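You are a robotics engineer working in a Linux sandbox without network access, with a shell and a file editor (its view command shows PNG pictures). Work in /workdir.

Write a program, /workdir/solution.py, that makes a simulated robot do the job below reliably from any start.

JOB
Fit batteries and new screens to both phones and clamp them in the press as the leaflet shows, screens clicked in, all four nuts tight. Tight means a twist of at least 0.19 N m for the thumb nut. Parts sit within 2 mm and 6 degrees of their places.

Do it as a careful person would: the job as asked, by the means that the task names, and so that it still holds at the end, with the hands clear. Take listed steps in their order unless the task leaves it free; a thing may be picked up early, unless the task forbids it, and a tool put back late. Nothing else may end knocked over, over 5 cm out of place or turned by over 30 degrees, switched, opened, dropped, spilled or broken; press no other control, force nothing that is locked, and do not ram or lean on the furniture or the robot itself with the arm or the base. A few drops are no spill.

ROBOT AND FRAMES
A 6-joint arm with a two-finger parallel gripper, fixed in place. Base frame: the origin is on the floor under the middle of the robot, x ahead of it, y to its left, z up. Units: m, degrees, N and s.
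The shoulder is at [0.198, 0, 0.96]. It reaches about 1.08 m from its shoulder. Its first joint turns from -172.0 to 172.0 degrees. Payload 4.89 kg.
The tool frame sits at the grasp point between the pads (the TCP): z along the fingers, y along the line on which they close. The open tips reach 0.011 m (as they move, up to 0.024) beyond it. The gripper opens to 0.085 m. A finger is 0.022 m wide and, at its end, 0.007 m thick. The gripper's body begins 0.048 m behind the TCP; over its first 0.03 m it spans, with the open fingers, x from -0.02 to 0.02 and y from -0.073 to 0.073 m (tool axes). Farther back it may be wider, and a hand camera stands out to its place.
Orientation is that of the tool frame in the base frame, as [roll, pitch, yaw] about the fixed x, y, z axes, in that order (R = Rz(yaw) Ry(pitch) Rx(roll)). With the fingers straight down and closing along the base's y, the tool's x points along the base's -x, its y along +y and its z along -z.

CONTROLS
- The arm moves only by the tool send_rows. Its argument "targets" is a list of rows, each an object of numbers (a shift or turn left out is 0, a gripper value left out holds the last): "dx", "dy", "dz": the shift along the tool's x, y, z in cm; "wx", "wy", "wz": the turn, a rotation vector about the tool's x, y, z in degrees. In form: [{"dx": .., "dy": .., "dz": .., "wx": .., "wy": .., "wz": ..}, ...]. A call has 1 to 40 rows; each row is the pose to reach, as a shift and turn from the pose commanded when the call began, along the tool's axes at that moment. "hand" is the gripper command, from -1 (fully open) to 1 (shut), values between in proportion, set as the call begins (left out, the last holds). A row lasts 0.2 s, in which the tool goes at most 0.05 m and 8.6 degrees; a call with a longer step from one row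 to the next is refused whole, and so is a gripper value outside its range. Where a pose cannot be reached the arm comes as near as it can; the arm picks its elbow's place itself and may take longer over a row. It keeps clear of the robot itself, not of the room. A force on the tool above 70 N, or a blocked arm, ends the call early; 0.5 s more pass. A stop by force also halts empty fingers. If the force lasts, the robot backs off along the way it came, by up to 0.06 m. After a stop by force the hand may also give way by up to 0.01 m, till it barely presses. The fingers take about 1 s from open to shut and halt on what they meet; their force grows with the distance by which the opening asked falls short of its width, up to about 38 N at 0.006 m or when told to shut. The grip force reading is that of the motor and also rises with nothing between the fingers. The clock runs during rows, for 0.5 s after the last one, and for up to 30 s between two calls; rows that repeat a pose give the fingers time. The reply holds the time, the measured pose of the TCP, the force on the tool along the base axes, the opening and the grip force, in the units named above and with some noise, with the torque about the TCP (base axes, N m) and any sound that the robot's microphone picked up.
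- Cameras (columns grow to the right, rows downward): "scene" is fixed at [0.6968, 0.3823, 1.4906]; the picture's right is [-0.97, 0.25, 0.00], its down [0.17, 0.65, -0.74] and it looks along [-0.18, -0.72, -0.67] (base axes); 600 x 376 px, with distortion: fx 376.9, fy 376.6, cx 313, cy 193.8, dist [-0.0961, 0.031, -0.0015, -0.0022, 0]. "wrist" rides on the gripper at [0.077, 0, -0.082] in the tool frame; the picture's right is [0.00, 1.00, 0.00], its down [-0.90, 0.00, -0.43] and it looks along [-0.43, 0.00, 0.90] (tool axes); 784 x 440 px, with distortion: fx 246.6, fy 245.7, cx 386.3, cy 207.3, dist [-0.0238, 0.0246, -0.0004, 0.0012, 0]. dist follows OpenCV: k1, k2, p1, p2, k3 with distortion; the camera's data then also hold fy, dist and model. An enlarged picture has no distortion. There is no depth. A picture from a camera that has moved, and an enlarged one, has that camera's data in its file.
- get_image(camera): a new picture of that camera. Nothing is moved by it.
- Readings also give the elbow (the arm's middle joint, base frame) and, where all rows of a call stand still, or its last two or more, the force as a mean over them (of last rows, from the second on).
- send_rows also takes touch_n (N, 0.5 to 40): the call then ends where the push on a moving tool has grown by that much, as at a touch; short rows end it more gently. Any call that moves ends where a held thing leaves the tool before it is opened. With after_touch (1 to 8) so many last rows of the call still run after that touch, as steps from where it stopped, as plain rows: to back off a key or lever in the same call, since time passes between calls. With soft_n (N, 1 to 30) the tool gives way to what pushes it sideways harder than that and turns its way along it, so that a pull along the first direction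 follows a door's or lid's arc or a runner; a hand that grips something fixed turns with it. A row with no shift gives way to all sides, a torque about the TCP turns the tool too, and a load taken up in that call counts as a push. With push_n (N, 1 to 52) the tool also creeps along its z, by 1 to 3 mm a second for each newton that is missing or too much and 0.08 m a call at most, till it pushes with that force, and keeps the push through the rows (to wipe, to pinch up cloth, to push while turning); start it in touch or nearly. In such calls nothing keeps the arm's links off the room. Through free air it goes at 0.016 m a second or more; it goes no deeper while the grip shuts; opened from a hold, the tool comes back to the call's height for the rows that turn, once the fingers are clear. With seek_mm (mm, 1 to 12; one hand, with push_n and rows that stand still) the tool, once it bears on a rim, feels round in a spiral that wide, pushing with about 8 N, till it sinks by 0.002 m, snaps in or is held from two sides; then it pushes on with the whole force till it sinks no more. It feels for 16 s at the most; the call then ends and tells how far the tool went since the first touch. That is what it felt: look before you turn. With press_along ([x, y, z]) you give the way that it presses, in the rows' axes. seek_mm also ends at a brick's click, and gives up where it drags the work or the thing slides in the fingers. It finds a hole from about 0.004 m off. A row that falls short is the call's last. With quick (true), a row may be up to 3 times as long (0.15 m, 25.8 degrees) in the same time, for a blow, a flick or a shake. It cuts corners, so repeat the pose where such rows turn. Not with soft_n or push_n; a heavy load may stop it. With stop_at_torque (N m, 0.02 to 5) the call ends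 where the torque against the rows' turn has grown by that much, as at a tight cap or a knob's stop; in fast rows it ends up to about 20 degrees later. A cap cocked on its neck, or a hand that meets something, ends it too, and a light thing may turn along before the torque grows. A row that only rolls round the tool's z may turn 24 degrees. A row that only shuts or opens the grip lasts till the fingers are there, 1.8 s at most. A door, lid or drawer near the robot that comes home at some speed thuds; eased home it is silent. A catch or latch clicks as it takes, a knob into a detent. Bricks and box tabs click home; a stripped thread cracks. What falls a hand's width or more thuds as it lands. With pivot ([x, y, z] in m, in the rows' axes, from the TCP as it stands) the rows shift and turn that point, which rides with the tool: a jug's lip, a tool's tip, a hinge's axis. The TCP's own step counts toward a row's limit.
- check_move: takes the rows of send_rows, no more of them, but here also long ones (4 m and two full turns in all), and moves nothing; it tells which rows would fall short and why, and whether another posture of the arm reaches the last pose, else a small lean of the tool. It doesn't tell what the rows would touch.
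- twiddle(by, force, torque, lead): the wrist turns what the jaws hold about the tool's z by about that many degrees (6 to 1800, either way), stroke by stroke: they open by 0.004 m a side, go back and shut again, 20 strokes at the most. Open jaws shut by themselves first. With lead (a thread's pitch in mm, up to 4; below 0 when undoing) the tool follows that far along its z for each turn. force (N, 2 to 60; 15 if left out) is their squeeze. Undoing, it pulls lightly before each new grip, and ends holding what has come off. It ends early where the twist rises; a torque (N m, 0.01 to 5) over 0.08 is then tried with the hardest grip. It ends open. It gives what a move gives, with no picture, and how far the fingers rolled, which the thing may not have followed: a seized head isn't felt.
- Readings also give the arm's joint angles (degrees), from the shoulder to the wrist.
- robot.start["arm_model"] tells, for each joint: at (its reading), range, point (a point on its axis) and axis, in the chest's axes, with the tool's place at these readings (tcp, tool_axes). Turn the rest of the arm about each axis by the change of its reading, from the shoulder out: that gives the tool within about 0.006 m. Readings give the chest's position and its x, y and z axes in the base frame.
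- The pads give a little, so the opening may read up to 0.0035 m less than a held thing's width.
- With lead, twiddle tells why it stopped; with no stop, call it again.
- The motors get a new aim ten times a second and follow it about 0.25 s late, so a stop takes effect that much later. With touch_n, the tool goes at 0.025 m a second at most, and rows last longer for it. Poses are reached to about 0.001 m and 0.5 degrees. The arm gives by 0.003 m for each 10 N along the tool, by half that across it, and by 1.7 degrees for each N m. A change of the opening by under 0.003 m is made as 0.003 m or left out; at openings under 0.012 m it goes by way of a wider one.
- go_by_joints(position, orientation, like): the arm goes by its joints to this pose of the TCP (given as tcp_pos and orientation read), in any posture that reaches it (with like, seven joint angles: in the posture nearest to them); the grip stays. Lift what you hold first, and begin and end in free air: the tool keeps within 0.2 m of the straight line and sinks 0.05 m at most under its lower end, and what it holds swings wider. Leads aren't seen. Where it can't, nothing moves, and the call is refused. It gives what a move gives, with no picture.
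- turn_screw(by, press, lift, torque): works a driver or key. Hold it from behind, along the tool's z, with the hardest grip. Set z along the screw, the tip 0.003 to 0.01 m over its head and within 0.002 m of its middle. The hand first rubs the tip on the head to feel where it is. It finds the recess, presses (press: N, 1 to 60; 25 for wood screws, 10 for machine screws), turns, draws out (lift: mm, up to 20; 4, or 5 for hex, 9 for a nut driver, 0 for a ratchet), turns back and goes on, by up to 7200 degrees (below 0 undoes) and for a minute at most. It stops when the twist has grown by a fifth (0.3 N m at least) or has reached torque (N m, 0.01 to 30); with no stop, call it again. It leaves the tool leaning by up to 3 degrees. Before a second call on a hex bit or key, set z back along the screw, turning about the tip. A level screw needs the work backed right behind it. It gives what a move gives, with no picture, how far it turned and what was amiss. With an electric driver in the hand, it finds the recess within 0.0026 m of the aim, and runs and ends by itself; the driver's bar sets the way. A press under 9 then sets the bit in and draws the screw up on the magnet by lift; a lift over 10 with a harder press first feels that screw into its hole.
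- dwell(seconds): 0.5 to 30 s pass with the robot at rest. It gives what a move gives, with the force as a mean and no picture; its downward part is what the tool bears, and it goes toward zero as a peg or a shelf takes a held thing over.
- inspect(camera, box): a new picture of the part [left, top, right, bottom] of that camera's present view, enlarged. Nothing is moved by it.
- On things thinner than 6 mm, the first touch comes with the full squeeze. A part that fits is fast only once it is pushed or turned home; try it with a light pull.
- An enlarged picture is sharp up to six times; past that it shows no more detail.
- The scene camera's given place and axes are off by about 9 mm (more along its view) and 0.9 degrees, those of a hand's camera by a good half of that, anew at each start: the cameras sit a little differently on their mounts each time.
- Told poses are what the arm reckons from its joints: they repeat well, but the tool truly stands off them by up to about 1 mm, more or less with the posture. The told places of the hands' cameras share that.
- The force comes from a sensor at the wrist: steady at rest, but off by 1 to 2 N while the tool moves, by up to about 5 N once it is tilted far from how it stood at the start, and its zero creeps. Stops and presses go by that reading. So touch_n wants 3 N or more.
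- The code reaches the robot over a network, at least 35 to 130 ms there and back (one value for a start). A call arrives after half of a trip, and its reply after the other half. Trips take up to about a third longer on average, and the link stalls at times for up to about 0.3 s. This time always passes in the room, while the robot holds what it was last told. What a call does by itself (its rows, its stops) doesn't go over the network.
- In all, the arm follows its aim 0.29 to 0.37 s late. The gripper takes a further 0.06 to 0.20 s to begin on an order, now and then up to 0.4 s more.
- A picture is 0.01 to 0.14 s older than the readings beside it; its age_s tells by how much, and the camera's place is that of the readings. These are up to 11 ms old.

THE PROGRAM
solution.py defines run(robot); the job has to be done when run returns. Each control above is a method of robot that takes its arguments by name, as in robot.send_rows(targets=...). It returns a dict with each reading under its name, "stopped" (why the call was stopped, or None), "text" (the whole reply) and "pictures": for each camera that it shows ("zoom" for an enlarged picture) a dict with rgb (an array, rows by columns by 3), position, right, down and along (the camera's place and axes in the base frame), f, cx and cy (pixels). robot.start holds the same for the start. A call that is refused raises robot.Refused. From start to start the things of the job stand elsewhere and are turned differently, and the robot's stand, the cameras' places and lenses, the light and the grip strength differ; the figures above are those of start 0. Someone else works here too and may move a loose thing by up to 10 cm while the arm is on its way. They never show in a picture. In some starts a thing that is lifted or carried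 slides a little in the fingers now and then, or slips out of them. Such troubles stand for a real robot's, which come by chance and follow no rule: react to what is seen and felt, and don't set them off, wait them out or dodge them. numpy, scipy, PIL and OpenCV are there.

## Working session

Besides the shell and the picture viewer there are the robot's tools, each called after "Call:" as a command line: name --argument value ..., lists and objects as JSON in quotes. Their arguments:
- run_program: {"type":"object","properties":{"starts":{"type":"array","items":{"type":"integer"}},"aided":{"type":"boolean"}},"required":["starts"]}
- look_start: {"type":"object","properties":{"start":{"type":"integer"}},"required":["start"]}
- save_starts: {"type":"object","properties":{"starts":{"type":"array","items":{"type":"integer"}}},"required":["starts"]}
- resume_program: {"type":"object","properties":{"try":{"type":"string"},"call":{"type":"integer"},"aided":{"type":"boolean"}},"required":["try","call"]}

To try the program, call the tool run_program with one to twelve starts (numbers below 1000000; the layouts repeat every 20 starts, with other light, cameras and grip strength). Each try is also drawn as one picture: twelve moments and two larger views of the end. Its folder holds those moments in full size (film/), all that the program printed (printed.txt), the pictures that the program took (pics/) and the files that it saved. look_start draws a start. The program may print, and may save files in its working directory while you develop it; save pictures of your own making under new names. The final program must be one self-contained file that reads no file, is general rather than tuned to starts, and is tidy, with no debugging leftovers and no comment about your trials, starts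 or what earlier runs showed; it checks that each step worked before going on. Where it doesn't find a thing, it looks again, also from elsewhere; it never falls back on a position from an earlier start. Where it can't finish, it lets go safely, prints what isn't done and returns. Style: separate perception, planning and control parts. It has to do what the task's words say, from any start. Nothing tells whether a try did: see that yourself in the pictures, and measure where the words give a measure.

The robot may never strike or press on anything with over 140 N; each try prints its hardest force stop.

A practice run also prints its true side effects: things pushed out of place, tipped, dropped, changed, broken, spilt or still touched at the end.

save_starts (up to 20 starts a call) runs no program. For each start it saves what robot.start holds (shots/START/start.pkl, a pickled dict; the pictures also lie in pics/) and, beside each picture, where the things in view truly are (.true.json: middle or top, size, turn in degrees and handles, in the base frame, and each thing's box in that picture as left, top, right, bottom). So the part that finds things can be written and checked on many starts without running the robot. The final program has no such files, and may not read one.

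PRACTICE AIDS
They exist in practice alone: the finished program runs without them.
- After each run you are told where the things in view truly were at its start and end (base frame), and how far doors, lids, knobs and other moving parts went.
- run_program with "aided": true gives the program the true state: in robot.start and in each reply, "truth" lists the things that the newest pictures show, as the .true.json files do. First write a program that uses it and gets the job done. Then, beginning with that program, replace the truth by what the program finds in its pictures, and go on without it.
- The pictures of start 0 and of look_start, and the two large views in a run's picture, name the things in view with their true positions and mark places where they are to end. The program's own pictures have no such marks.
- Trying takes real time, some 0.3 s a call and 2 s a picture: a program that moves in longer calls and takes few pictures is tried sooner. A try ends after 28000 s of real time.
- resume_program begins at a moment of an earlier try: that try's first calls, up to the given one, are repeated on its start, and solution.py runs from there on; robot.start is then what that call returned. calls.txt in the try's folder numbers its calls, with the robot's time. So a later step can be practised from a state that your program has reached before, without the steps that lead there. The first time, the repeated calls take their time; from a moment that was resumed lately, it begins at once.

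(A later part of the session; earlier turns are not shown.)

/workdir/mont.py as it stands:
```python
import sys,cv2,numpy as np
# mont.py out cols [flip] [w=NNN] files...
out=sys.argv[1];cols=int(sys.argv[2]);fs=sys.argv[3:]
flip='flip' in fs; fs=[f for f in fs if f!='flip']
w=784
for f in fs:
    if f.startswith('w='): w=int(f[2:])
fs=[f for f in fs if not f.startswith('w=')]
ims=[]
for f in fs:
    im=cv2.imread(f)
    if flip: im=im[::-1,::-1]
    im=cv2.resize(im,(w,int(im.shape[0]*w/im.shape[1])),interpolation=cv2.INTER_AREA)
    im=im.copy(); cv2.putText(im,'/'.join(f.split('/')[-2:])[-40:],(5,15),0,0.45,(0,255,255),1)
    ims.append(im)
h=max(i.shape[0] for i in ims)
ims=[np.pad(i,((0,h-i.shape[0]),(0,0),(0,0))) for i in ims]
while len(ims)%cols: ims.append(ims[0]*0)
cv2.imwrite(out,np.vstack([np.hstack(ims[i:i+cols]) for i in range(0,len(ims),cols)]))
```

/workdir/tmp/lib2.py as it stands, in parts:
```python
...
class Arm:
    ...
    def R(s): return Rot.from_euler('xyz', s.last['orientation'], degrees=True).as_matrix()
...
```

```bash
cd /workdir; cd runs/012_start0; python3 ../../mont.py /workdir/tmp/a.png 3 w=600 tw?.png ti?.png
```

```text
(no output)
```

View /workdir/tmp/a.png

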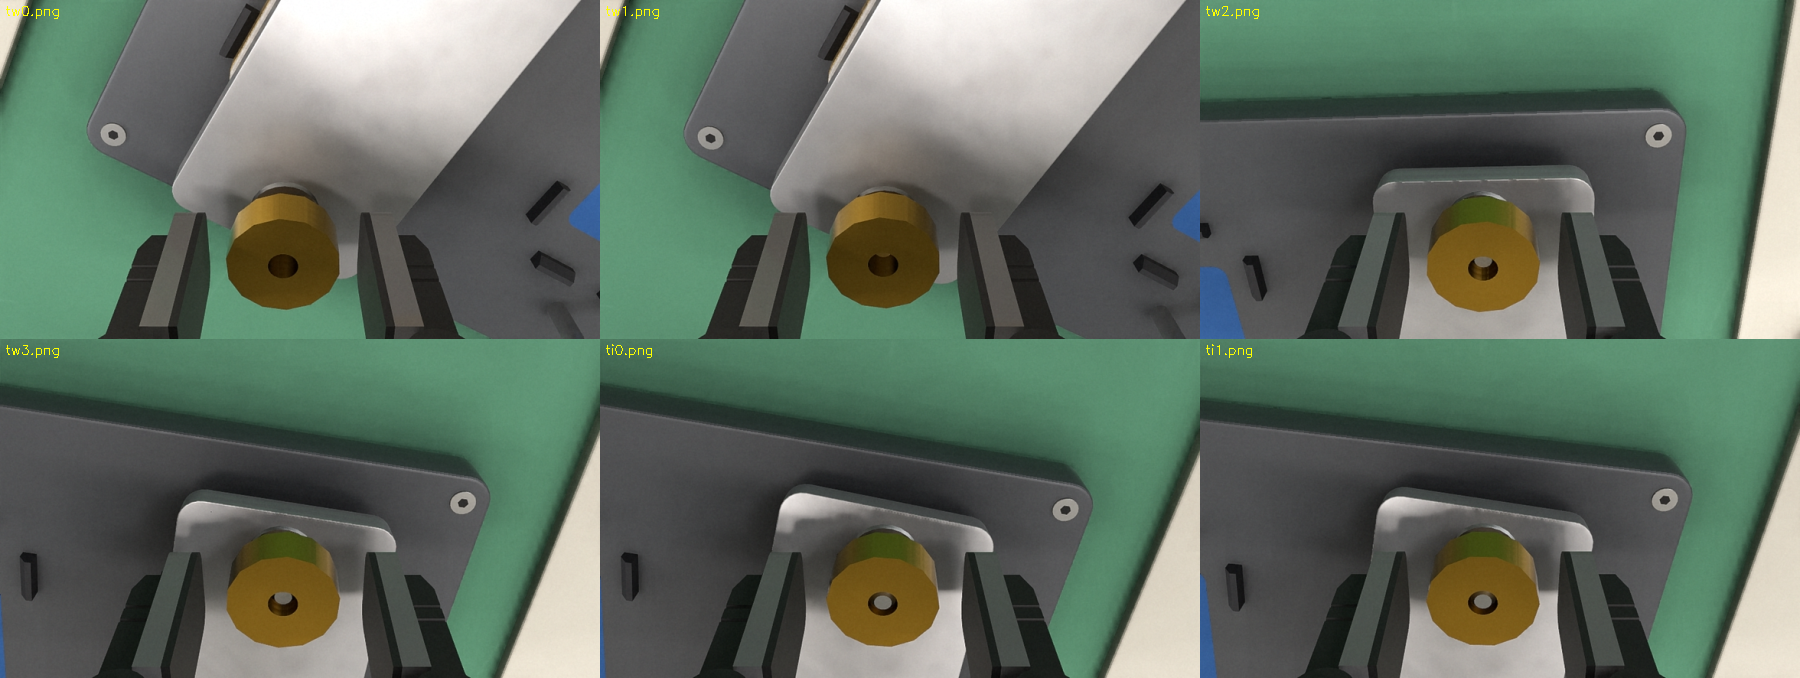

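```bash
cd /workdir; cat > tmp/col.py <<'E'
import pickle,numpy as np,cv2
from scipy.spatial.transform import Rotation as Rot
np.set_printoptions(precision=4,suppress=True,linewidth=200)
ims=[]
for s in range(20):
    d=pickle.load(open(f'shots/{s}/start.pkl','rb'))
    c=d['pictures']['wrist']; R=Rot.from_euler('xyz',d['orientation'],degrees=True).as_matrix()
    im=d['pictures']['scene']['rgb'].astype(np.float32)
    g=cv2.GaussianBlur(im,(0,0),1.5)
    m=(g[...,1]>1.2*g[...,0])&(g[...,1]>1.1*g[...,2])&(g[...,1]>40)
    cs=d['pictures']['scene']; v,u=np.nonzero(m)
    ray=np.outer((u-cs['cx'])/cs['f'],cs['right'])+np.outer((v-cs['cy'])/cs['f'],cs['down'])+cs['along']
    k=(0.74-cs['position'][2])/ray[:,2]; P=cs['position']+ray*k[:,None]; w=k**3
    print(s,R.T@(c['position']-d['tcp_pos']),R.T@c['along'],c['cx'],c['cy'],c['dist'][:2],'mat',np.median(im[m],0),m.sum(),np.average(P[:,:2],0,w))
    ims.append(cv2.resize(c['rgb'][...,::-1],(470,264),interpolation=cv2.INTER_AREA))
cv2.imwrite('tmp/a.png',np.vstack([np.hstack(ims[i*4:i*4+4]) for i in range(5)]))
E
python3 tmp/col.py
```

```text
0 [ 0.0764  0.0002 -0.081 ] [-0.4317 -0.0004  0.902 ] 386.3 207.3 [-0.0238  0.0246] mat [ 95. 144. 111.] 16480 [ 0.7055 -0.5006]
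1 [ 0.0763 -0.001  -0.0809] [-0.4299 -0.0017  0.9029] 386.3 207.3 [-0.0238  0.0246] mat [ 86. 137. 107.] 20276 [ 0.6279 -0.516 ]
2 [ 0.0775 -0.0005 -0.0809] [-0.4319 -0.0017  0.9019] 386.3 207.3 [-0.0238  0.0246] mat [102. 160. 123.] 19558 [ 0.5629 -0.4492]
3 [ 0.0774 -0.0004 -0.0809] [-0.4316 -0.0012  0.902 ] 386.3 207.3 [-0.0238  0.0246] mat [ 94. 135.  96.] 13866 [ 0.6308 -0.2947]
4 [ 0.0774 -0.0004 -0.081 ] [-0.4296 -0.0003  0.9031] 386.3 207.3 [-0.0238  0.0246] mat [ 94. 145. 116.] 17635 [ 0.678  -0.4706]
5 [ 0.0775  0.0005 -0.0807] [-0.431  -0.0006  0.9023] 386.3 207.3 [-0.0238  0.0246] mat [ 89. 134. 101.] 19909 [ 0.7018 -0.3991]
6 [ 0.0765  0.0006 -0.081 ] [-0.4288 -0.0001  0.9034] 386.3 207.3 [-0.0238  0.0246] mat [ 83. 131. 101.] 18945 [ 0.684  -0.3389]
7 [ 0.077   0.0006 -0.0811] [-0.4311 -0.0012  0.9023] 386.3 207.3 [-0.0238  0.0246] mat [ 89. 137. 106.] 16666 [ 0.6715 -0.3606]
8 [ 0.0773  0.     -0.0807] [-0.4318 -0.0009  0.9019] 386.3 207.3 [-0.0238  0.0246] mat [ 77. 121.  98.] 21939 [ 0.519  -0.4506]
9 [ 0.0765  0.0007 -0.0808] [-0.4314 -0.0007  0.9022] 386.3 207.3 [-0.0238  0.0246] mat [ 80. 138. 116.] 15464 [ 0.7149 -0.4405]
10 [ 0.0765  0.0001 -0.081 ] [-0.4311 -0.0015  0.9023] 386.3 207.3 [-0.0238  0.0246] mat [ 99. 155. 117.] 15200 [ 0.6526 -0.3491]
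11 [ 0.0772  0.0007 -0.0809] [-0.4295  0.0006  0.9031] 386.3 207.3 [-0.0238  0.0246] mat [ 98. 148. 118.] 14830 [ 0.7046 -0.3114]
12 [ 0.077   0.0005 -0.081 ] [-0.4312  0.0014  0.9023] 386.3 207.3 [-0.0238  0.0246] mat [ 79. 128. 106.] 17219 [ 0.4996 -0.4601]
13 [ 0.0766 -0.0006 -0.0801] [-0.4294  0.0003  0.9032] 386.3 207.3 [-0.0238  0.0246] mat [114. 185. 158.] 18663 [ 0.701  -0.3711]
14 [ 0.077   0.0004 -0.0811] [-0.4298  0.0001  0.9029] 386.3 207.3 [-0.0238  0.0246] mat [107. 168. 132.] 16976 [ 0.7437 -0.3951]
15 [ 0.0767  0.0007 -0.0809] [-0.4313  0.0008  0.9022] 386.3 207.3 [-0.0238  0.0246] mat [119. 176. 138.] 25123 [ 0.6537 -0.4608]
16 [ 0.0775  0.0001 -0.081 ] [-0.43    0.0008  0.9029] 386.3 207.3 [-0.0238  0.0246] mat [ 95. 140. 106.] 20222 [ 0.7884 -0.3342]
17 [ 0.0774 -0.0003 -0.0809] [-0.4304 -0.0015  0.9026] 386.3 207.3 [-0.0238  0.0246] mat [111. 168. 124.] 18529 [ 0.6438 -0.3741]
18 [ 0.0773  0.0002 -0.0808] [-0.4301 -0.0006  0.9028] 386.3 207.3 [-0.0238  0.0246] mat [ 68. 105.  77.] 12279 [ 0.5041 -0.4399]
19 [ 0.0771  0.0008 -0.0809] [-0.4292  0.0011  0.9033] 386.3 207.3 [-0.0238  0.0246] mat [ 88. 140. 110.] 22101 [ 0.6564 -0.4694]
```

View /workdir/tmp/a.png

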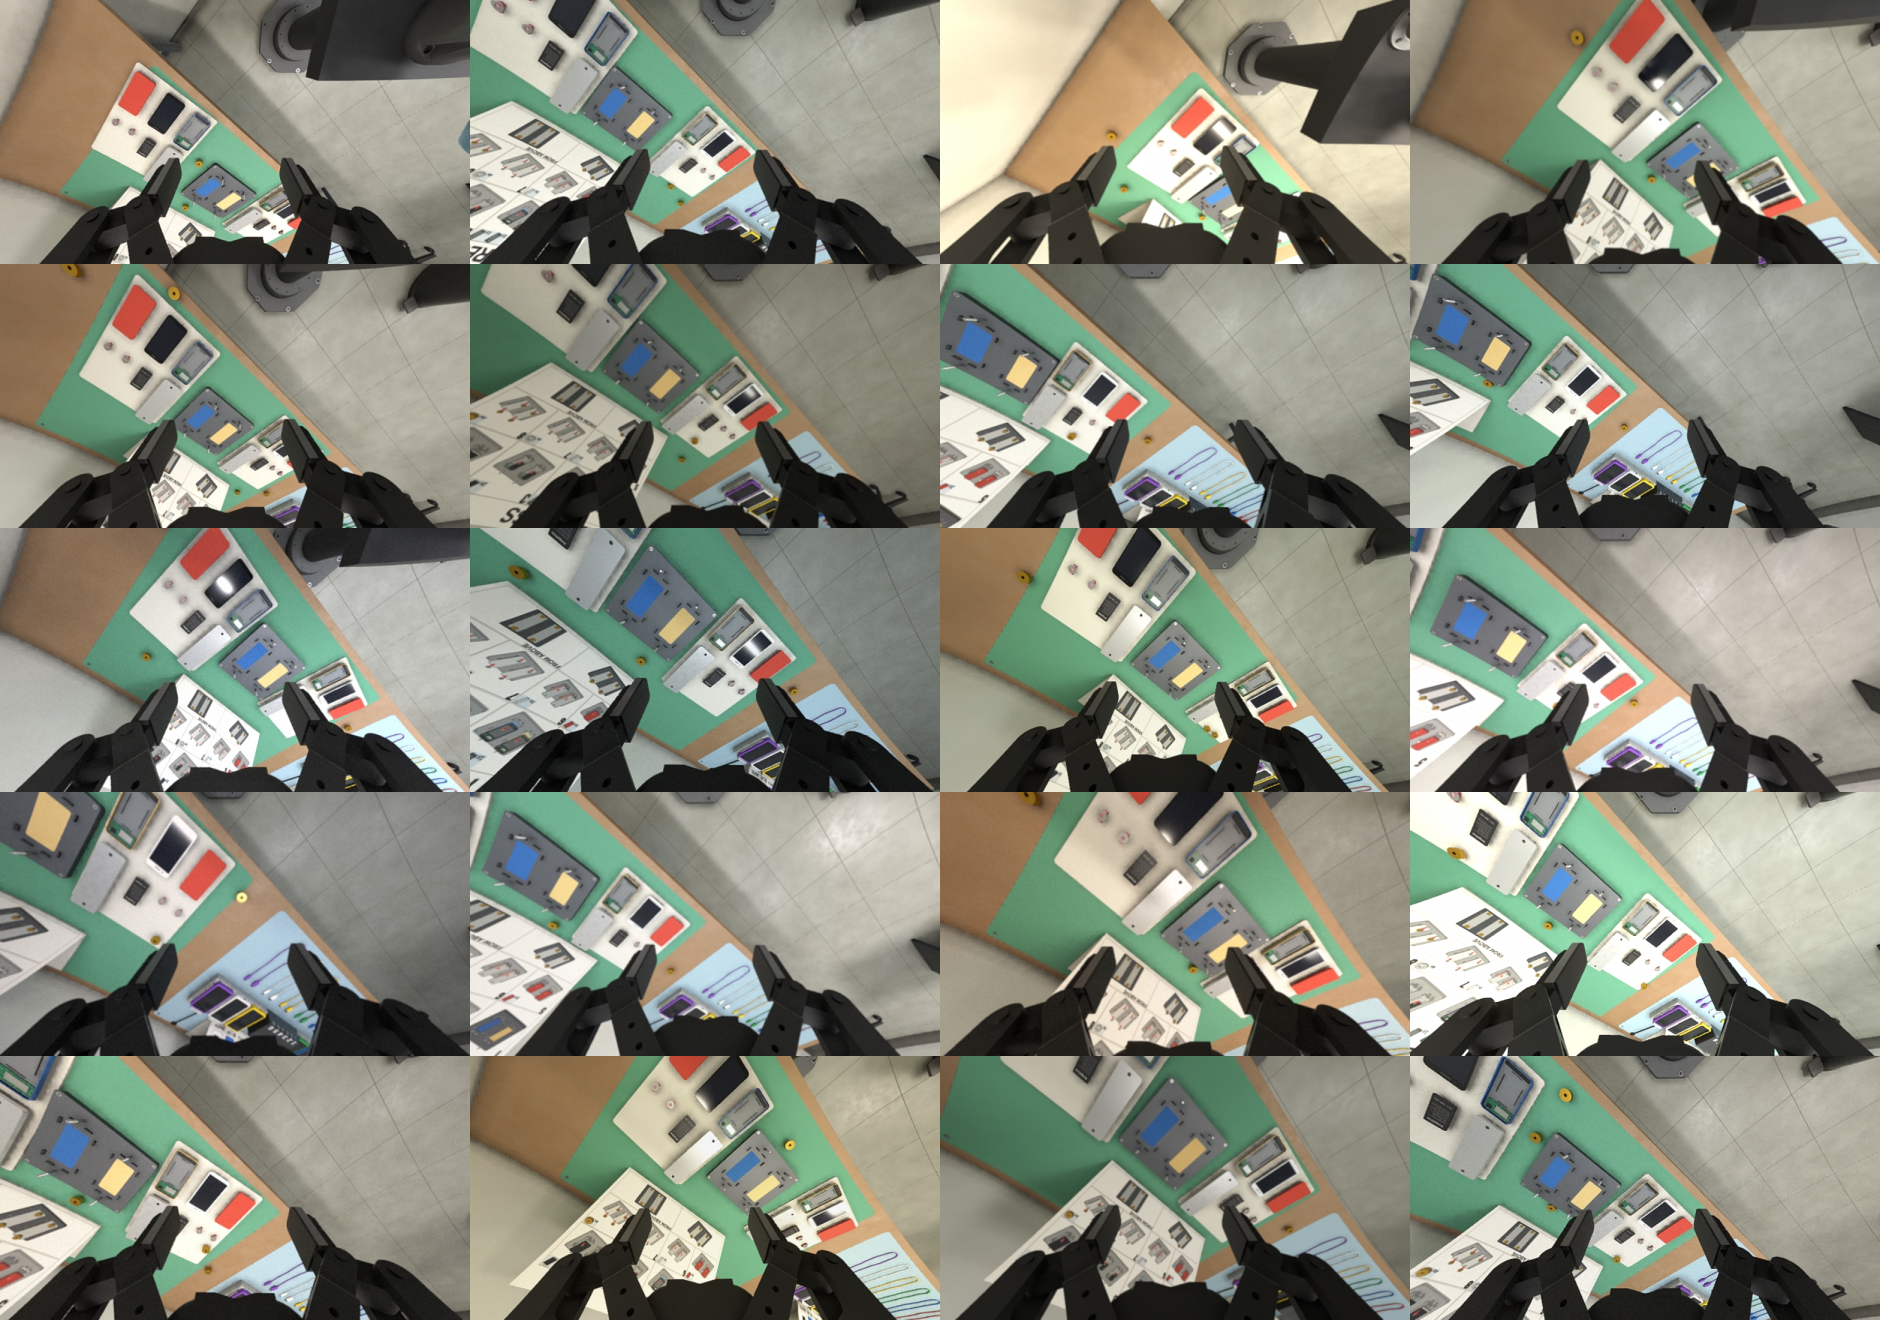

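```bash
cd /workdir; ls; ls tmp runs; cat tmp/lib2.py
```

```text
mont.py
pics
runs
shots
solution.py
start0
tmp
runs:
002_start13
003_start0
004_start0
005_start0
006_start0
007_start0
008_start0
009_start0
010_start0
011_start0
012_start0

tmp:
a.png
an.py
b.png
ba.py
c.png
col.py
lib0.py
lib1.py
lib2.py
m_scene0.png
m_scene1.png
m_wrist0.png
m_wrist1.png
meas.py
tab.py
x0.npy
import numpy as np, cv2, pickle, time
from scipy.spatial.transform import Rotation as Rot
np.set_printoptions(precision=2,suppress=True,linewidth=200)
def Rz(a): return Rot.from_euler('z', a, degrees=True).as_matrix()
def down(yaw, tilt=0): return Rz(yaw) @ np.diag([1.,-1,-1]) @ Rot.from_euler('y', tilt, degrees=True).as_matrix()
def skew(v): return np.array([[0,-v[2],v[1]],[v[2],0,-v[0]],[-v[1],v[0],0]])
class Arm:
    NOISE=np.r_[[0.00032]*3,np.radians([0.15]*3)]**2
    def __init__(s, robot):
        s.r=robot; s.last=robot.start; s.resync()
    @property
    def p(s): return np.array(s.last['tcp_pos'])
    @property
    def R(s): return Rot.from_euler('xyz', s.last['orientation'], degrees=True).as_matrix()
    def resync(s):
        s.ap,s.aR=s.p,s.R; s.cov=np.diag(s.NOISE*2)
    def send(s,poses,**kw):
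        rows=[]
        for p,R in poses:
            d=np.round(s.aR.T@(p-s.ap)*100,2); w=np.round(Rot.from_matrix(s.aR.T@R).as_rotvec(degrees=True),1)
            rows.append(dict(zip(['dx','dy','dz','wx','wy','wz'],map(float,[*d,*w]))))
        s.last=s.r.send_rows(targets=rows,**kw)
        shift=s.aR@d/100
        if 'push_n' in kw or 'soft_n' in kw: s.resync(); return s.last
        if s.last['stopped']:
            if 'touch_n' in kw and 'as much as was asked' in s.last['stopped']:
                u=shift/np.linalg.norm(shift); s.ap=s.ap+u*(u@(s.p-s.ap)); s.cov[:3,:3]+=np.outer(u,u)*s.NOISE[0]
            else: s.resync()
            return s.last
        s.ap=s.ap+shift; s.aR=s.aR@Rot.from_rotvec(w,degrees=True).as_matrix()
        F=np.eye(6); F[:3,3:]=-skew(shift); s.cov=F@s.cov@F.T+np.diag(s.NOISE)*0.01
        fresh=np.array([np.hypot(*shift[:2])>0.003]*2+[abs(shift[2])>0.003]+[np.linalg.norm(w)>1.5]*3)
        if fresh.any():
            e=np.r_[s.p-s.ap,Rot.from_matrix(s.R@s.aR.T).as_rotvec()]
            H=np.eye(6)[fresh]; K=s.cov@H.T@np.linalg.inv(H@s.cov@H.T+np.diag(s.NOISE[fresh]))
            c=K@e[fresh]; s.cov=s.cov-K@H@s.cov
            s.ap=s.ap+c[:3]; s.aR=Rot.from_rotvec(c[3:]).as_matrix()@s.aR
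        return s.last
    def go(s,p,R=None,step=0.04,rest=1,**kw):
        R=s.aR if R is None else R; p=np.array(p,float)
        while True:
            w=Rot.from_matrix(s.aR.T@R).as_rotvec()
            n=max(1,int(np.ceil(max(np.linalg.norm(p-s.ap)/step,np.degrees(np.linalg.norm(w))/8))))
            poses=[(s.ap+(p-s.ap)*i/n,s.aR@Rot.from_rotvec(w*i/n).as_matrix()) for i in range(1,min(n,40-rest)+1)]
            s.send(poses+[poses[-1]]*rest,**kw)
            if n<=40-rest or s.last['stopped']: return s.last
def save(n,r,cam='zoom'):
    cv2.imwrite(n+'.png', r['pictures'][cam]['rgb'][:,:,::-1])
    pickle.dump({**r['pictures'][cam]}, open(n+'.pkl','wb'))
def zoom(robot,x,y,w):
    h=w*440/784
    x=min(max(x,w/2),784-w/2); y=min(max(y,h/2),440-h/2)
    return robot.inspect(camera='wrist',box=[float(x-w/2),float(y-h/2),float(x+w/2),float(y+h/2)])
GAPS=[0,8.7,17.1,25.2,34.5,42.3,51.3,59.2,68.4,85.3]; EXT=[24.0,24.2,24.2,23.8,23.0,22.1,20.6,19.0,16.8,11.0]
def ext(g): return np.interp(g*1e3,GAPS,EXT)/1e3
def hand(g): return float(np.clip(1-2*g/0.0853,-1,1))
def log(t,r):
    extra=[l for l in r['text'].split('\n') if l.split(':')[0] not in('clock','tcp_pos','orientation','wrist_force','ft_torque','finger_gap','grip_force','joint angles','elbow','chest position','chest axes',"joints allow a turn about the tool's z of",'mean force')]
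    print(t,r['clock'],r['tcp_pos'],r['orientation'],'F',r.get('mean force',r['wrist_force']),'T',r['ft_torque'],'gap',r['finger_gap'],r['grip_force'],[e.replace("the force on the tool changed by as much as was asked; the commanded pose now lies on the row's line, as far along as the tool got",'touch') for e in extra])
PR=np.array([0.58917,-0.46079,0.7537]); PY=-134.97
def press(x,y,z): return PR+Rz(PY)@np.array([x,y,z])/1e3
def grip(a,h,n=3):
    return a.send([(a.ap,a.aR)]*n,hand=h)
def snap(a,name,w=480,x=392,y=240):
    z=zoom(a.r,x,y,w); z['pictures']['zoom']['tcp']=a.p; z['pictures']['zoom']['R']=a.R; z['pictures']['zoom']['gap']=a.last['finger_gap']; save(name,z)
def pick(a,name,P,yaw,width,tipz,squeeze=0.004,extra=0.012):
    R=down(yaw+270)
    p=np.array([P[0],P[1],tipz+ext(width)])
    a.go(p+[0,0,0.07],R,hand=hand(width+extra)); a.go(p+[0,0,0.02],R);a.go(p,R,step=0.005)
    snap(a,name+'_pre')
    print('   err',(a.p-p)*1e3)
    log(name+' grip',grip(a,hand(width-squeeze)))
    a.go(p+[0,0,0.06],R,step=0.015); log(name+' lifted',a.last)
    snap(a,name+'_held')
def place(a,name,P,width,tipz,extra=0.006,touch=6,over=0.012,rel=True,yaw=None):
    R=down(PY+270 if yaw is None else yaw)
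    p=np.array([P[0],P[1],tipz+ext(width)])
    a.go([p[0],p[1],max(a.p[2],p[2]+over+0.01)],R,step=0.03); a.go(p+[0,0,over],R,step=0.01)
    print('   err',(a.p-p)*1e3)
    snap(a,name+'_over')
    r=a.go(p-[0,0,0.004],R,step=0.001,touch_n=touch); log(name+f' down (expected {p[2]:.4f})',r)
    snap(a,name+'_down')
    if rel:
        log(name+' open',grip(a,hand(width+extra)))
        a.go(a.ap+[0,0,0.06],R,step=0.015)
        snap(a,name+'_left',400,392,150)
```

```bash
cd /workdir; cat tmp/ba.py; cat mont.py; cat tmp/meas.py; cat solution.py | tail -60
```

```text
import numpy as np, cv2, pickle,sys
from scipy.spatial.transform import Rotation as Rot
from scipy.optimize import least_squares
from scipy.ndimage import map_coordinates, gaussian_filter1d
np.set_printoptions(precision=3,suppress=True,linewidth=200)
D='runs/006_start0/'
V=[pickle.load(open(D+f'press{i}.pkl','rb')) for i in range(13)]
def camRT(v,he):
    R=np.stack([v['right'],v['down'],v['along']],1); u,_,w=np.linalg.svd(R); R=u@w
    return R@Rot.from_rotvec(he[3:6]).as_matrix(), v['position']+R@he[:3]
def proj(v,he,P,ex=(0,0,0)):
    R,t=camRT(v,he); d=(P-t)@R
    return np.stack([v['cx']+ex[0]+v['f']*(1+ex[2])*d[:,0]/d[:,2], v['cy']+ex[1]+v['f']*(1+ex[2])*d[:,1]/d[:,2]],1)
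def back(v,he,uv,z):
    R,t=camRT(v,he); d=np.c_[(uv[:,0]-v['cx'])/v['f'],(uv[:,1]-v['cy'])/v['f'],np.ones(len(uv))]@R.T
    return t+d*((z-t[2])/d[:,2])[:,None]
def rectify(v,he,c,yaw,z,sx,sy,res=0.0002):
    xs=np.arange(-sx,sx,res); ys=np.arange(sy,-sy,-res)
    X,Y=np.meshgrid(xs,ys); ca,sa=np.cos(yaw),np.sin(yaw)
    P=np.c_[c[0]+ca*X.ravel()-sa*Y.ravel(),c[1]+sa*X.ravel()+ca*Y.ravel(),np.full(X.size,z)]
    uv=(proj(v,he,P)+OFF).astype(np.float32).reshape(*X.shape,2)
    return cv2.remap(v['rgb'],uv[...,0],uv[...,1],cv2.INTER_CUBIC)
OFF=0
if __name__=='__main__':
    he=np.zeros(6)
    for v in V[:3]:
        im=v['rgb'].astype(int)
        for m in [(im[...,2]-im[...,0]>50)&(im[...,2]>im[...,1]+20),(im[...,0]-im[...,2]>70)&(im[...,2]>70)]:
            cs,_=cv2.findContours(m.astype(np.uint8),0,1); c=max(cs,key=cv2.contourArea)[:,0]
            P=back(v,he,c.astype(float),0.756); print(cv2.minAreaRect((P[:,:2]*1000).astype(np.float32)))
    def model(g):
        w,h,s=g; P=[];N=[]
        for sx in (-1,1):
            for t in np.linspace(-0.42,0.42,25):
                for k in (-1,1): P.append([sx*s+k*w/2,t*h,0]);N.append([k,0,0])
            for t in np.linspace(-0.35,0.35,12):
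                for k in (-1,1): P.append([sx*s+t*w,k*h/2,0]);N.append([0,k,0])
        return np.array(P),np.array(N,float)
    x=np.r_[np.zeros(6),0.563,-0.468,0.756,np.radians(-135),0.044,0.1,0.05,0,0,0,0,0]
    def world(x):
        P,N=model(x[10:13]); R=Rot.from_euler('xyz',[x[16],x[17],x[9]]).as_matrix()
        return P@R.T+x[6:9],N@R.T
    for it,rng in enumerate([25,15,8,4,3,3]):
        P,N=world(x); obs=[]
        for v in V:
            uv=proj(v,x[:6],P,x[13:16]); T=np.cross(N,[0,0,1]); t=proj(v,x[:6],P+1e-4*T,x[13:16])-uv; t/=np.linalg.norm(t,axis=1)[:,None]
            n=np.c_[t[:,1],-t[:,0]]; n*=np.sign(((proj(v,x[:6],P+1e-4*N,x[13:16])-uv)*n).sum(1))[:,None]
            s=np.arange(-rng-3,rng+3.01,0.25)
            S=uv[:,None]+n[:,None]*s[None,:,None]
            im=v['rgb'].astype(float)
            ch=np.abs(im[...,0]-im[...,2])
            ch=im[...,0]*.3+im[...,1]*.59+im[...,2]*.11 if 0 else ch
            pr=np.mean([map_coordinates(ch,[S[...,1]+k*t[:,1:2],S[...,0]+k*t[:,0:1]],order=1,cval=np.nan) for k in (-2,-1,0,1,2)],0)
            g=-gaussian_filter1d(pr,3,axis=1,order=1)[:,12:-12]; ok=np.isfinite(g).all(1); g=np.nan_to_num(g)
            k=g.argmax(1).clip(1,g.shape[1]-2); i=np.arange(len(k)); a,b,c=g[i,k-1],g[i,k],g[i,k+1]
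            d=s[12:-12][k]+0.25*(a-c)/(2*(a-2*b+c)-1e-9)
            ok&=(b>2)&(np.abs(d)<rng)
            obs.append((ok,(uv+n*d[:,None])[ok],n[ok]))
        def res(x,sep=False):
            P,N=world(x)
            r=[((proj(v,x[:6],P[ok],x[13:16])-q)*n).sum(1) for v,(ok,q,n) in zip(V,obs)]
            return r if sep else np.concatenate(r+[x[13:18]*np.array([1,1,100,100,100])*(100 if it<3 else 0.01)])
        x=least_squares(res,x,loss='soft_l1',f_scale=1,x_scale='jac').x
        print(it,'he',x[:3]*1e3,np.degrees(x[3:6]),'press',x[6:9]*1e3,np.degrees(x[[16,17,9]]),x[10:13]*1e3,x[13:16],np.array([np.std(r) for r in res(x,1)]))
    np.save('tmp/x0.npy',x)
    # per-view free pose
    P,N=world(x)
    for v,(ok,q,n) in zip(V,obs):
        f=lambda h:((proj(v,x[:6]+h,P[ok],x[13:16])-q)*n).sum(1)
        h=least_squares(f,np.zeros(6),loss='soft_l1').x
        g=lambda h:((proj(v,x[:6],P[ok]+h,x[13:16])-q)*n).sum(1)
        h2=least_squares(g,np.zeros(3),loss='soft_l1').x
        print(h[:3]*1e3,np.degrees(h[3:]),round(f(h).std(),3),h2*1e3,round(g(h2).std(),3),v['f'],v['q'])
import sys,cv2,numpy as np
# mont.py out cols [flip] [w=NNN] files...
out=sys.argv[1];cols=int(sys.argv[2]);fs=sys.argv[3:]
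flip='flip' in fs; fs=[f for f in fs if f!='flip']
w=784
for f in fs:
    if f.startswith('w='): w=int(f[2:])
fs=[f for f in fs if not f.startswith('w=')]
ims=[]
for f in fs:
    im=cv2.imread(f)
    if flip: im=im[::-1,::-1]
    im=cv2.resize(im,(w,int(im.shape[0]*w/im.shape[1])),interpolation=cv2.INTER_AREA)
    im=im.copy(); cv2.putText(im,'/'.join(f.split('/')[-2:])[-40:],(5,15),0,0.45,(0,255,255),1)
    ims.append(im)
h=max(i.shape[0] for i in ims)
ims=[np.pad(i,((0,h-i.shape[0]),(0,0),(0,0))) for i in ims]
while len(ims)%cols: ims.append(ims[0]*0)
cv2.imwrite(out,np.vstack([np.hstack(ims[i:i+cols]) for i in range(0,len(ims),cols)]))
import sys; sys.path.insert(0,'tmp')
from ba import *
import ba
x=np.load('tmp/x0.npy'); he=x[:6]; ex=x[13:16]
def rect(v,c,yaw,z,x0,x1,y0,y1,res):
    xs=np.arange(x0,x1,res); ys=np.arange(y1,y0,-res)
    X,Y=np.meshgrid(xs,ys); ca,sa=np.cos(yaw),np.sin(yaw)
    P=np.c_[c[0]+(ca*X.ravel()-sa*Y.ravel())/1e3,c[1]+(sa*X.ravel()+ca*Y.ravel())/1e3,np.full(X.size,z)]
    uv=(proj(v,he,P,ex)).astype(np.float32).reshape(*X.shape,2)
    im=cv2.remap(v['rgb'],uv[...,0],uv[...,1],cv2.INTER_CUBIC)[...,::-1].copy()
    ov=im.copy()
    for g in range(-200,200,10):
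        u=int(round((g-x0)/res)); w=int(round((y1-g)/res))
        cv2.line(ov,(u,0),(u,5000),(0,255,255),1); cv2.line(ov,(0,w),(5000,w),(0,255,255),1)
    im=cv2.addWeighted(im,0.75,ov,0.25,0)
    for g in range(-200,200,10):
        u=int(round((g-x0)/res)); w=int(round((y1-g)/res))
        cv2.putText(im,str(g),(u+1,12),0,0.4,(0,0,255)); cv2.putText(im,str(g),(0,w-1),0,0.4,(0,0,255))
    return im
def tri(pairs):
    def f(P): return np.concatenate([proj(v,he,P[None],ex)[0]-np.array(q) for v,q in pairs])
    s=least_squares(f,np.array([0.6,-0.4,0.76])); return s.x,s.fun
def topress(P): return Rot.from_euler('z',-x[9]).apply(P-x[6:9])*1e3
if __name__=='__main__':
    cv2.imwrite('tmp/a.png',rect(V[2],x[6:8],x[9],x[8],-120,120,-120,120,0.17))
    B=[pickle.load(open(D+f'body{i}.pkl','rb')) for i in range(4)]
    cv2.imwrite('tmp/b.png',np.hstack([rect(b,(0.619,-0.244),np.radians(-133),z,-35,35,-70,70,0.125) for b,z in [(B[2],0.760),(B[2],0.7555),(B[3],0.7555)]]))
    # stud tops: triangulate by hand-picked points (600-wide montage coordinates)
    k=784/600
    for nm,pp in [('s1',[(0,(285.3,77.7)),(1,(283,70)),(2,(286,68.5)),(8,(375.5,103))]),('s2',[(0,(472.5,77.5)),(1,(486.5,69)),(2,(457.5,69)),(8,(477.5,225.5)),(7,(181,11.5))])]:
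        P,r=tri([(V[i],np.array(q)*k) for i,q in pp]); print(nm,topress(P),r)
    def go(s,p,R=None,step=0.04,rest=1,**kw):
        R=s.aR if R is None else R; p=np.array(p,float)
        while True:
            w=Rot.from_matrix(s.aR.T@R).as_rotvec()
            n=max(1,int(np.ceil(max(np.linalg.norm(p-s.ap)/step,np.degrees(np.linalg.norm(w))/8))))
            poses=[(s.ap+(p-s.ap)*i/n,s.aR@Rot.from_rotvec(w*i/n).as_matrix()) for i in range(1,min(n,40-rest)+1)]
            s.send(poses+[poses[-1]]*rest,**kw)
            if n<=40-rest or s.last['stopped']: return s.last
def save(n,r,cam='zoom'):
    cv2.imwrite(n+'.png', r['pictures'][cam]['rgb'][:,:,::-1])
    pickle.dump({**r['pictures'][cam]}, open(n+'.pkl','wb'))
def zoom(robot,x,y,w):
    h=w*440/784
    x=min(max(x,w/2),784-w/2); y=min(max(y,h/2),440-h/2)
    return robot.inspect(camera='wrist',box=[float(x-w/2),float(y-h/2),float(x+w/2),float(y+h/2)])
GAPS=[0,8.7,17.1,25.2,34.5,42.3,51.3,59.2,68.4,85.3]; EXT=[24.0,24.2,24.2,23.8,23.0,22.1,20.6,19.0,16.8,11.0]
def ext(g): return np.interp(g*1e3,GAPS,EXT)/1e3
def hand(g): return float(np.clip(1-2*g/0.0853,-1,1))
def log(t,r):
    extra=[l for l in r['text'].split('\n') if l.split(':')[0] not in('clock','tcp_pos','orientation','wrist_force','ft_torque','finger_gap','grip_force','joint angles','elbow','chest position','chest axes',"joints allow a turn about the tool's z of",'mean force')]
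    print(t,r['clock'],r['tcp_pos'],r['orientation'],'F',r.get('mean force',r['wrist_force']),'T',r['ft_torque'],'gap',r['finger_gap'],r['grip_force'],[e.replace("the force on the tool changed by as much as was asked; the commanded pose now lies on the row's line, as far along as the tool got",'touch') for e in extra])
PR=np.array([0.58917,-0.46079,0.7537]); PY=-134.97
def press(x,y,z): return PR+Rz(PY)@np.array([x,y,z])/1e3
def grip(a,h,n=3):
    return a.send([(a.ap,a.aR)]*n,hand=h)
def snap(a,name,w=480,x=392,y=240):
    z=zoom(a.r,x,y,w); z['pictures']['zoom']['tcp']=a.p; z['pictures']['zoom']['R']=a.R; z['pictures']['zoom']['gap']=a.last['finger_gap']; save(name,z)
def pick(a,name,P,yaw,width,tipz,squeeze=0.004,extra=0.012):
    R=down(yaw+270)
    p=np.array([P[0],P[1],tipz+ext(width)])
    a.go(p+[0,0,0.07],R,hand=hand(width+extra)); a.go(p+[0,0,0.02],R);a.go(p,R,step=0.005)
    snap(a,name+'_pre')
    print('   err',(a.p-p)*1e3)
    log(name+' grip',grip(a,hand(width-squeeze)))
    a.go(p+[0,0,0.06],R,step=0.015); log(name+' lifted',a.last)
    snap(a,name+'_held')
def place(a,name,P,width,tipz,extra=0.006,touch=6,over=0.012,rel=True,yaw=None):
    R=down(PY+270 if yaw is None else yaw)
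    p=np.array([P[0],P[1],tipz+ext(width)])
    a.go([p[0],p[1],max(a.p[2],p[2]+over+0.01)],R,step=0.03); a.go(p+[0,0,over],R,step=0.01)
    print('   err',(a.p-p)*1e3)
    snap(a,name+'_over')
    r=a.go(p-[0,0,0.004],R,step=0.001,touch_n=touch); log(name+f' down (expected {p[2]:.4f})',r)
    snap(a,name+'_down')
    if rel:
        log(name+' open',grip(a,hand(width+extra)))
        a.go(a.ap+[0,0,0.06],R,step=0.015)
        snap(a,name+'_left',400,392,150)
def run(robot):
    a=Arm(robot)
    log('start',a.last)
    for i in range(4):
        a.last=robot.twiddle(by=1800,force=15,torque=0.05,lead=1.0); a.resync()
        log('tw',a.last); print([ (t['centre'],t['yaw'],t['tilt']) for t in a.last.get('truth',[]) if t['name']=='thumb nut' and t['centre'][2]>0.77])
        snap(a,f'tw{i}',260,392,230)
    for i in range(2):
        a.last=robot.twiddle(by=720,force=30,torque=0.25,lead=1.0); a.resync()
        log('tight',a.last)
        snap(a,f'ti{i}',260,392,230)
    a.go(a.p+[0,0,0.05])
```

View /workdir/start0/pics/000_scene.png

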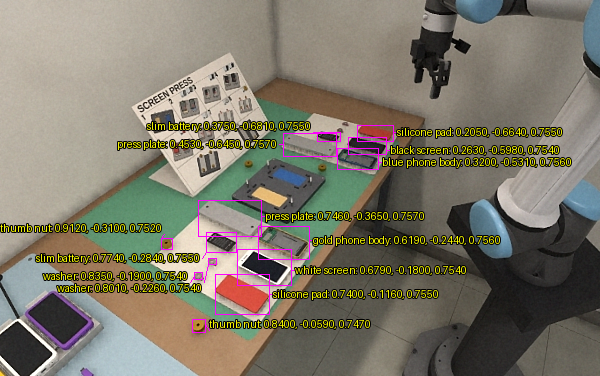

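```bash
cd /workdir; ls runs/011_start0 | tr '\n' ' '; ls runs/006_start0 | tr '\n' ' '; python3 - <<'E'
import pickle
v=pickle.load(open('runs/011_start0/'+sorted(__import__('glob').glob('runs/011_start0/*.pkl'))[0].split('/')[-1],'rb'))
print({k:(x.shape if k=='rgb' else x) for k,x in v.items()})
s=pickle.load(open('shots/3/start.pkl','rb'))
print(s.keys()); print({k:(x.shape if k=='rgb' else x) for k,x in s['pictures']['wrist'].items()})
print(s['text']); print(s['arm_model'])
E
cat shots/3/pics/*scene*.true.json | head -c 1500
```

```text
bat_down.pkl bat_down.png bat_held.pkl bat_held.png bat_left.pkl bat_left.png bat_over.pkl bat_over.png bat_pre.pkl bat_pre.png body_down.pkl body_down.png body_held.pkl body_held.png body_left.pkl body_left.png body_over.pkl body_over.png body_pre.pkl body_pre.png calls.txt clicked.pkl clicked.png film film.png nut_down.pkl nut_down.png nut_held.pkl nut_held.png nut_over.pkl nut_over.png nut_pre.pkl nut_pre.png pad_down.pkl pad_down.png pad_held.pkl pad_held.png pad_left.pkl pad_left.png pad_over.pkl pad_over.png pad_pre.pkl pad_pre.png pics plate_down.pkl plate_down.png plate_held.pkl plate_held.png plate_left.pkl plate_left.png plate_over.pkl plate_over.png plate_pre.pkl plate_pre.png printed.txt scr_down.pkl scr_down.png scr_held.pkl scr_held.png scr_left.pkl scr_left.png scr_over.pkl scr_over.png scr_pre.pkl scr_pre.png solution.py wash_down.pkl wash_down.png wash_held.pkl wash_held.png wash_left.pkl wash_left.png wash_over.pkl wash_over.png wash_pre.pkl wash_pre.png bat0.pkl bat0.png bat1.pkl bat1.png bat2.pkl bat2.png bat3.pkl bat3.png body0.pkl body0.png body1.pkl body1.png body2.pkl body2.png body3.pkl body3.png calls.txt film film.png pics plate0.pkl plate0.png plate1.pkl plate1.png plate2.pkl plate2.png plate3.pkl plate3.png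 press0.pkl press0.png press1.pkl press1.png press10.pkl press10.png press11.pkl press11.png press12.pkl press12.png press2.pkl press2.png press3.pkl press3.png press4.pkl press4.png press5.pkl press5.png press6.pkl press6.png press7.pkl press7.png press8.pkl press8.png press9.pkl press9.png printed.txt scr0.pkl scr0.png scr1.pkl scr1.png scr2.pkl scr2.png scr3.pkl scr3.png solution.py {'position': array([ 0.5655, -0.3633,  0.8614]), 'right': array([ 7.062e-01,  7.080e-01, -7.000e-04]), 'down': array([ 0.6393, -0.6372,  0.4303]), 'along': array([ 0.3042, -0.3043, -0.9027]), 'f': 402.4, 'cx': 384.3, 'cy': 167.5, 'age_s': 0.034, 'rgb': (443, 784, 3), 'tcp': array([ 0.6194, -0.418 ,  0.7804]), 'R': array([[-7.08338759e-01,  7.05868338e-01, -2.46826140e-03],
       [ 7.05870496e-01,  7.08340909e-01, -4.30981290e-06],
       [ 1.74532837e-03, -1.74532571e-03, -9.99996954e-01]]), 'gap': 0.0339}
dict_keys(['stopped', 'text', 'clock', 'tcp_pos', 'orientation', 'wrist_force', 'ft_torque', 'finger_gap', 'grip_force', 'joint angles', 'elbow', 'chest position', 'chest axes', 'pictures', 'arm_model'])
{'position': array([ 0.2189, -0.4062,  1.1104]), 'right': array([ 5.e-04,  1.e+00, -1.e-03]), 'down': array([0.902 , 0.    , 0.4316]), 'along': array([ 0.4316, -0.0012, -0.902 ]), 'f': 246.6, 'cx': 386.3, 'cy': 207.3, 'fy': 245.7, 'dist': array([-0.0238,  0.0246, -0.0004,  0.0012,  0.    ]), 'model': 'radial', 'age_s': 0.116, 'rgb': (440, 784, 3)}
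clock: 0.0
tcp_pos: [0.2963, -0.4058, 1.0295]
orientation: [180.0, 0.0, -180.0]
wrist_force: [0.0, 0.0, 0.0]
ft_torque: [0.0, 0.0, 0.0]
finger_gap: 0.0851
grip_force: 0.1
joint angles: [-76.4, -3.4, 0.0, 110.1, 106.7, 90.0, -76.4]
elbow: [0.061, 0.0259, 1.3841]
chest position: [0.0, 0.0001, 0.9601]
chest axes: [[1.0, -0.0002, 0.0], [0.0002, 1.0, 0.0], [0.0, 0.0, 1.0]]
{'at': [-76.35, -3.41, 0.0, 110.11, 106.72, 89.98, -76.41], 'range': [[-170.0, 170.0], [-95.0, 112.0], [0.0, 0.0], [2.0, 164.0], [-66.0, 273.0], [-170.0, 170.0], [-175.0, 175.0]], 'point': [[0.06, 0.0, 0.0], [0.1941, 0.0326, 0.0], [0.1941, 0.0326, 0.0], [0.0608, 0.0262, 0.4242], [0.1494, -0.3386, 0.3116], [0.2728, -0.3087, 0.3116], [0.2965, -0.4059, 0.2116]], 'axis': [[0.0, 0.0, 1.0], [0.9718, 0.2359, 0.0], [0.0, 0.0, 0.0], [0.9718, 0.2359, 0.0], [-0.9718, -0.2359, 0.0], [-0.2359, 0.9718, -0.0002], [0.0004, -0.0001, -1.0]], 'slides': [False, False, False, False, False, False, False], 'tcp': [0.2965, -0.4059, 0.0695], 'tool_axes': [[-1.0, -0.001, -0.0004], [-0.001, 1.0, -0.0001], [0.0004, -0.0001, -1.0]]}
{"time_s": 0.0, "things": [{"name": "gold phone body", "centre": [0.563, -0.031, 0.756], "size": [0.058, 0.124, 0.007], "yaw": -139.0, "tilt": 0, "foot_top_z": [0.753, 0.76], "box": [274, 216, 319, 248]}, {"name": "slim battery", "centre": [0.713, -0.086, 0.755], "size": [0.034, 0.072, 0.004], "yaw": -139.0, "tilt": 0, "foot_top_z": [0.753, 0.757], "box": [228, 222, 255, 242]}, {"name": "silicone pad", "centre": [0.696, 0.084, 0.755], "size": [0.054, 0.118, 0.005], "yaw": -139.0, "tilt": 0, "foot_top_z": [0.753, 0.758], "box": [238, 264, 286, 300]}, {"name": "press plate", "centre": [0.677, -0.163, 0.757], "size": [0.056, 0.18, 0.008], "yaw": -139.0, "tilt": 0, "foot_top_z": [0.753, 0.761], "box": [219, 190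, 276, 227]}, {"name": "washer", "centre": [0.746, -0.032, 0.754], "size": [0.018, 0.018, 0.002], "yaw": -139.0, "tilt": 0, "foot_top_z": [0.753, 0.755], "box": [231, 248, 238, 254]}, {"name": "washer", "centre": [0.784, 0.001, 0.754], "size": [0.018, 0.018, 0.002], "yaw": -139.0, "tilt": 0, "foot_top_z": [0.753, 0.755], "box": [219, 262, 226, 268]}, {"name": "blue phone body", "centre": [0.291, -0.292, 0.756], "size": [0.058, 0.124, 0.007], "yaw": -134.0, "tilt": 0, "foot_top_z": [0.753, 0.76], "box": [329, 140, 366, 160]}, {"name": "slim battery", "centre": [0.338, -0.446, 0.755], "size": [0.034, 0.072, 0.004], "yaw": -134.0, "tilt": 0, "foot_top_z": [0.753, 0.757], "box": [309, 121, 330, 132]}, {"name": "silicone pad", "centre": [0.169, -0.42, 0.755], "size": [0.054, 0.1
```

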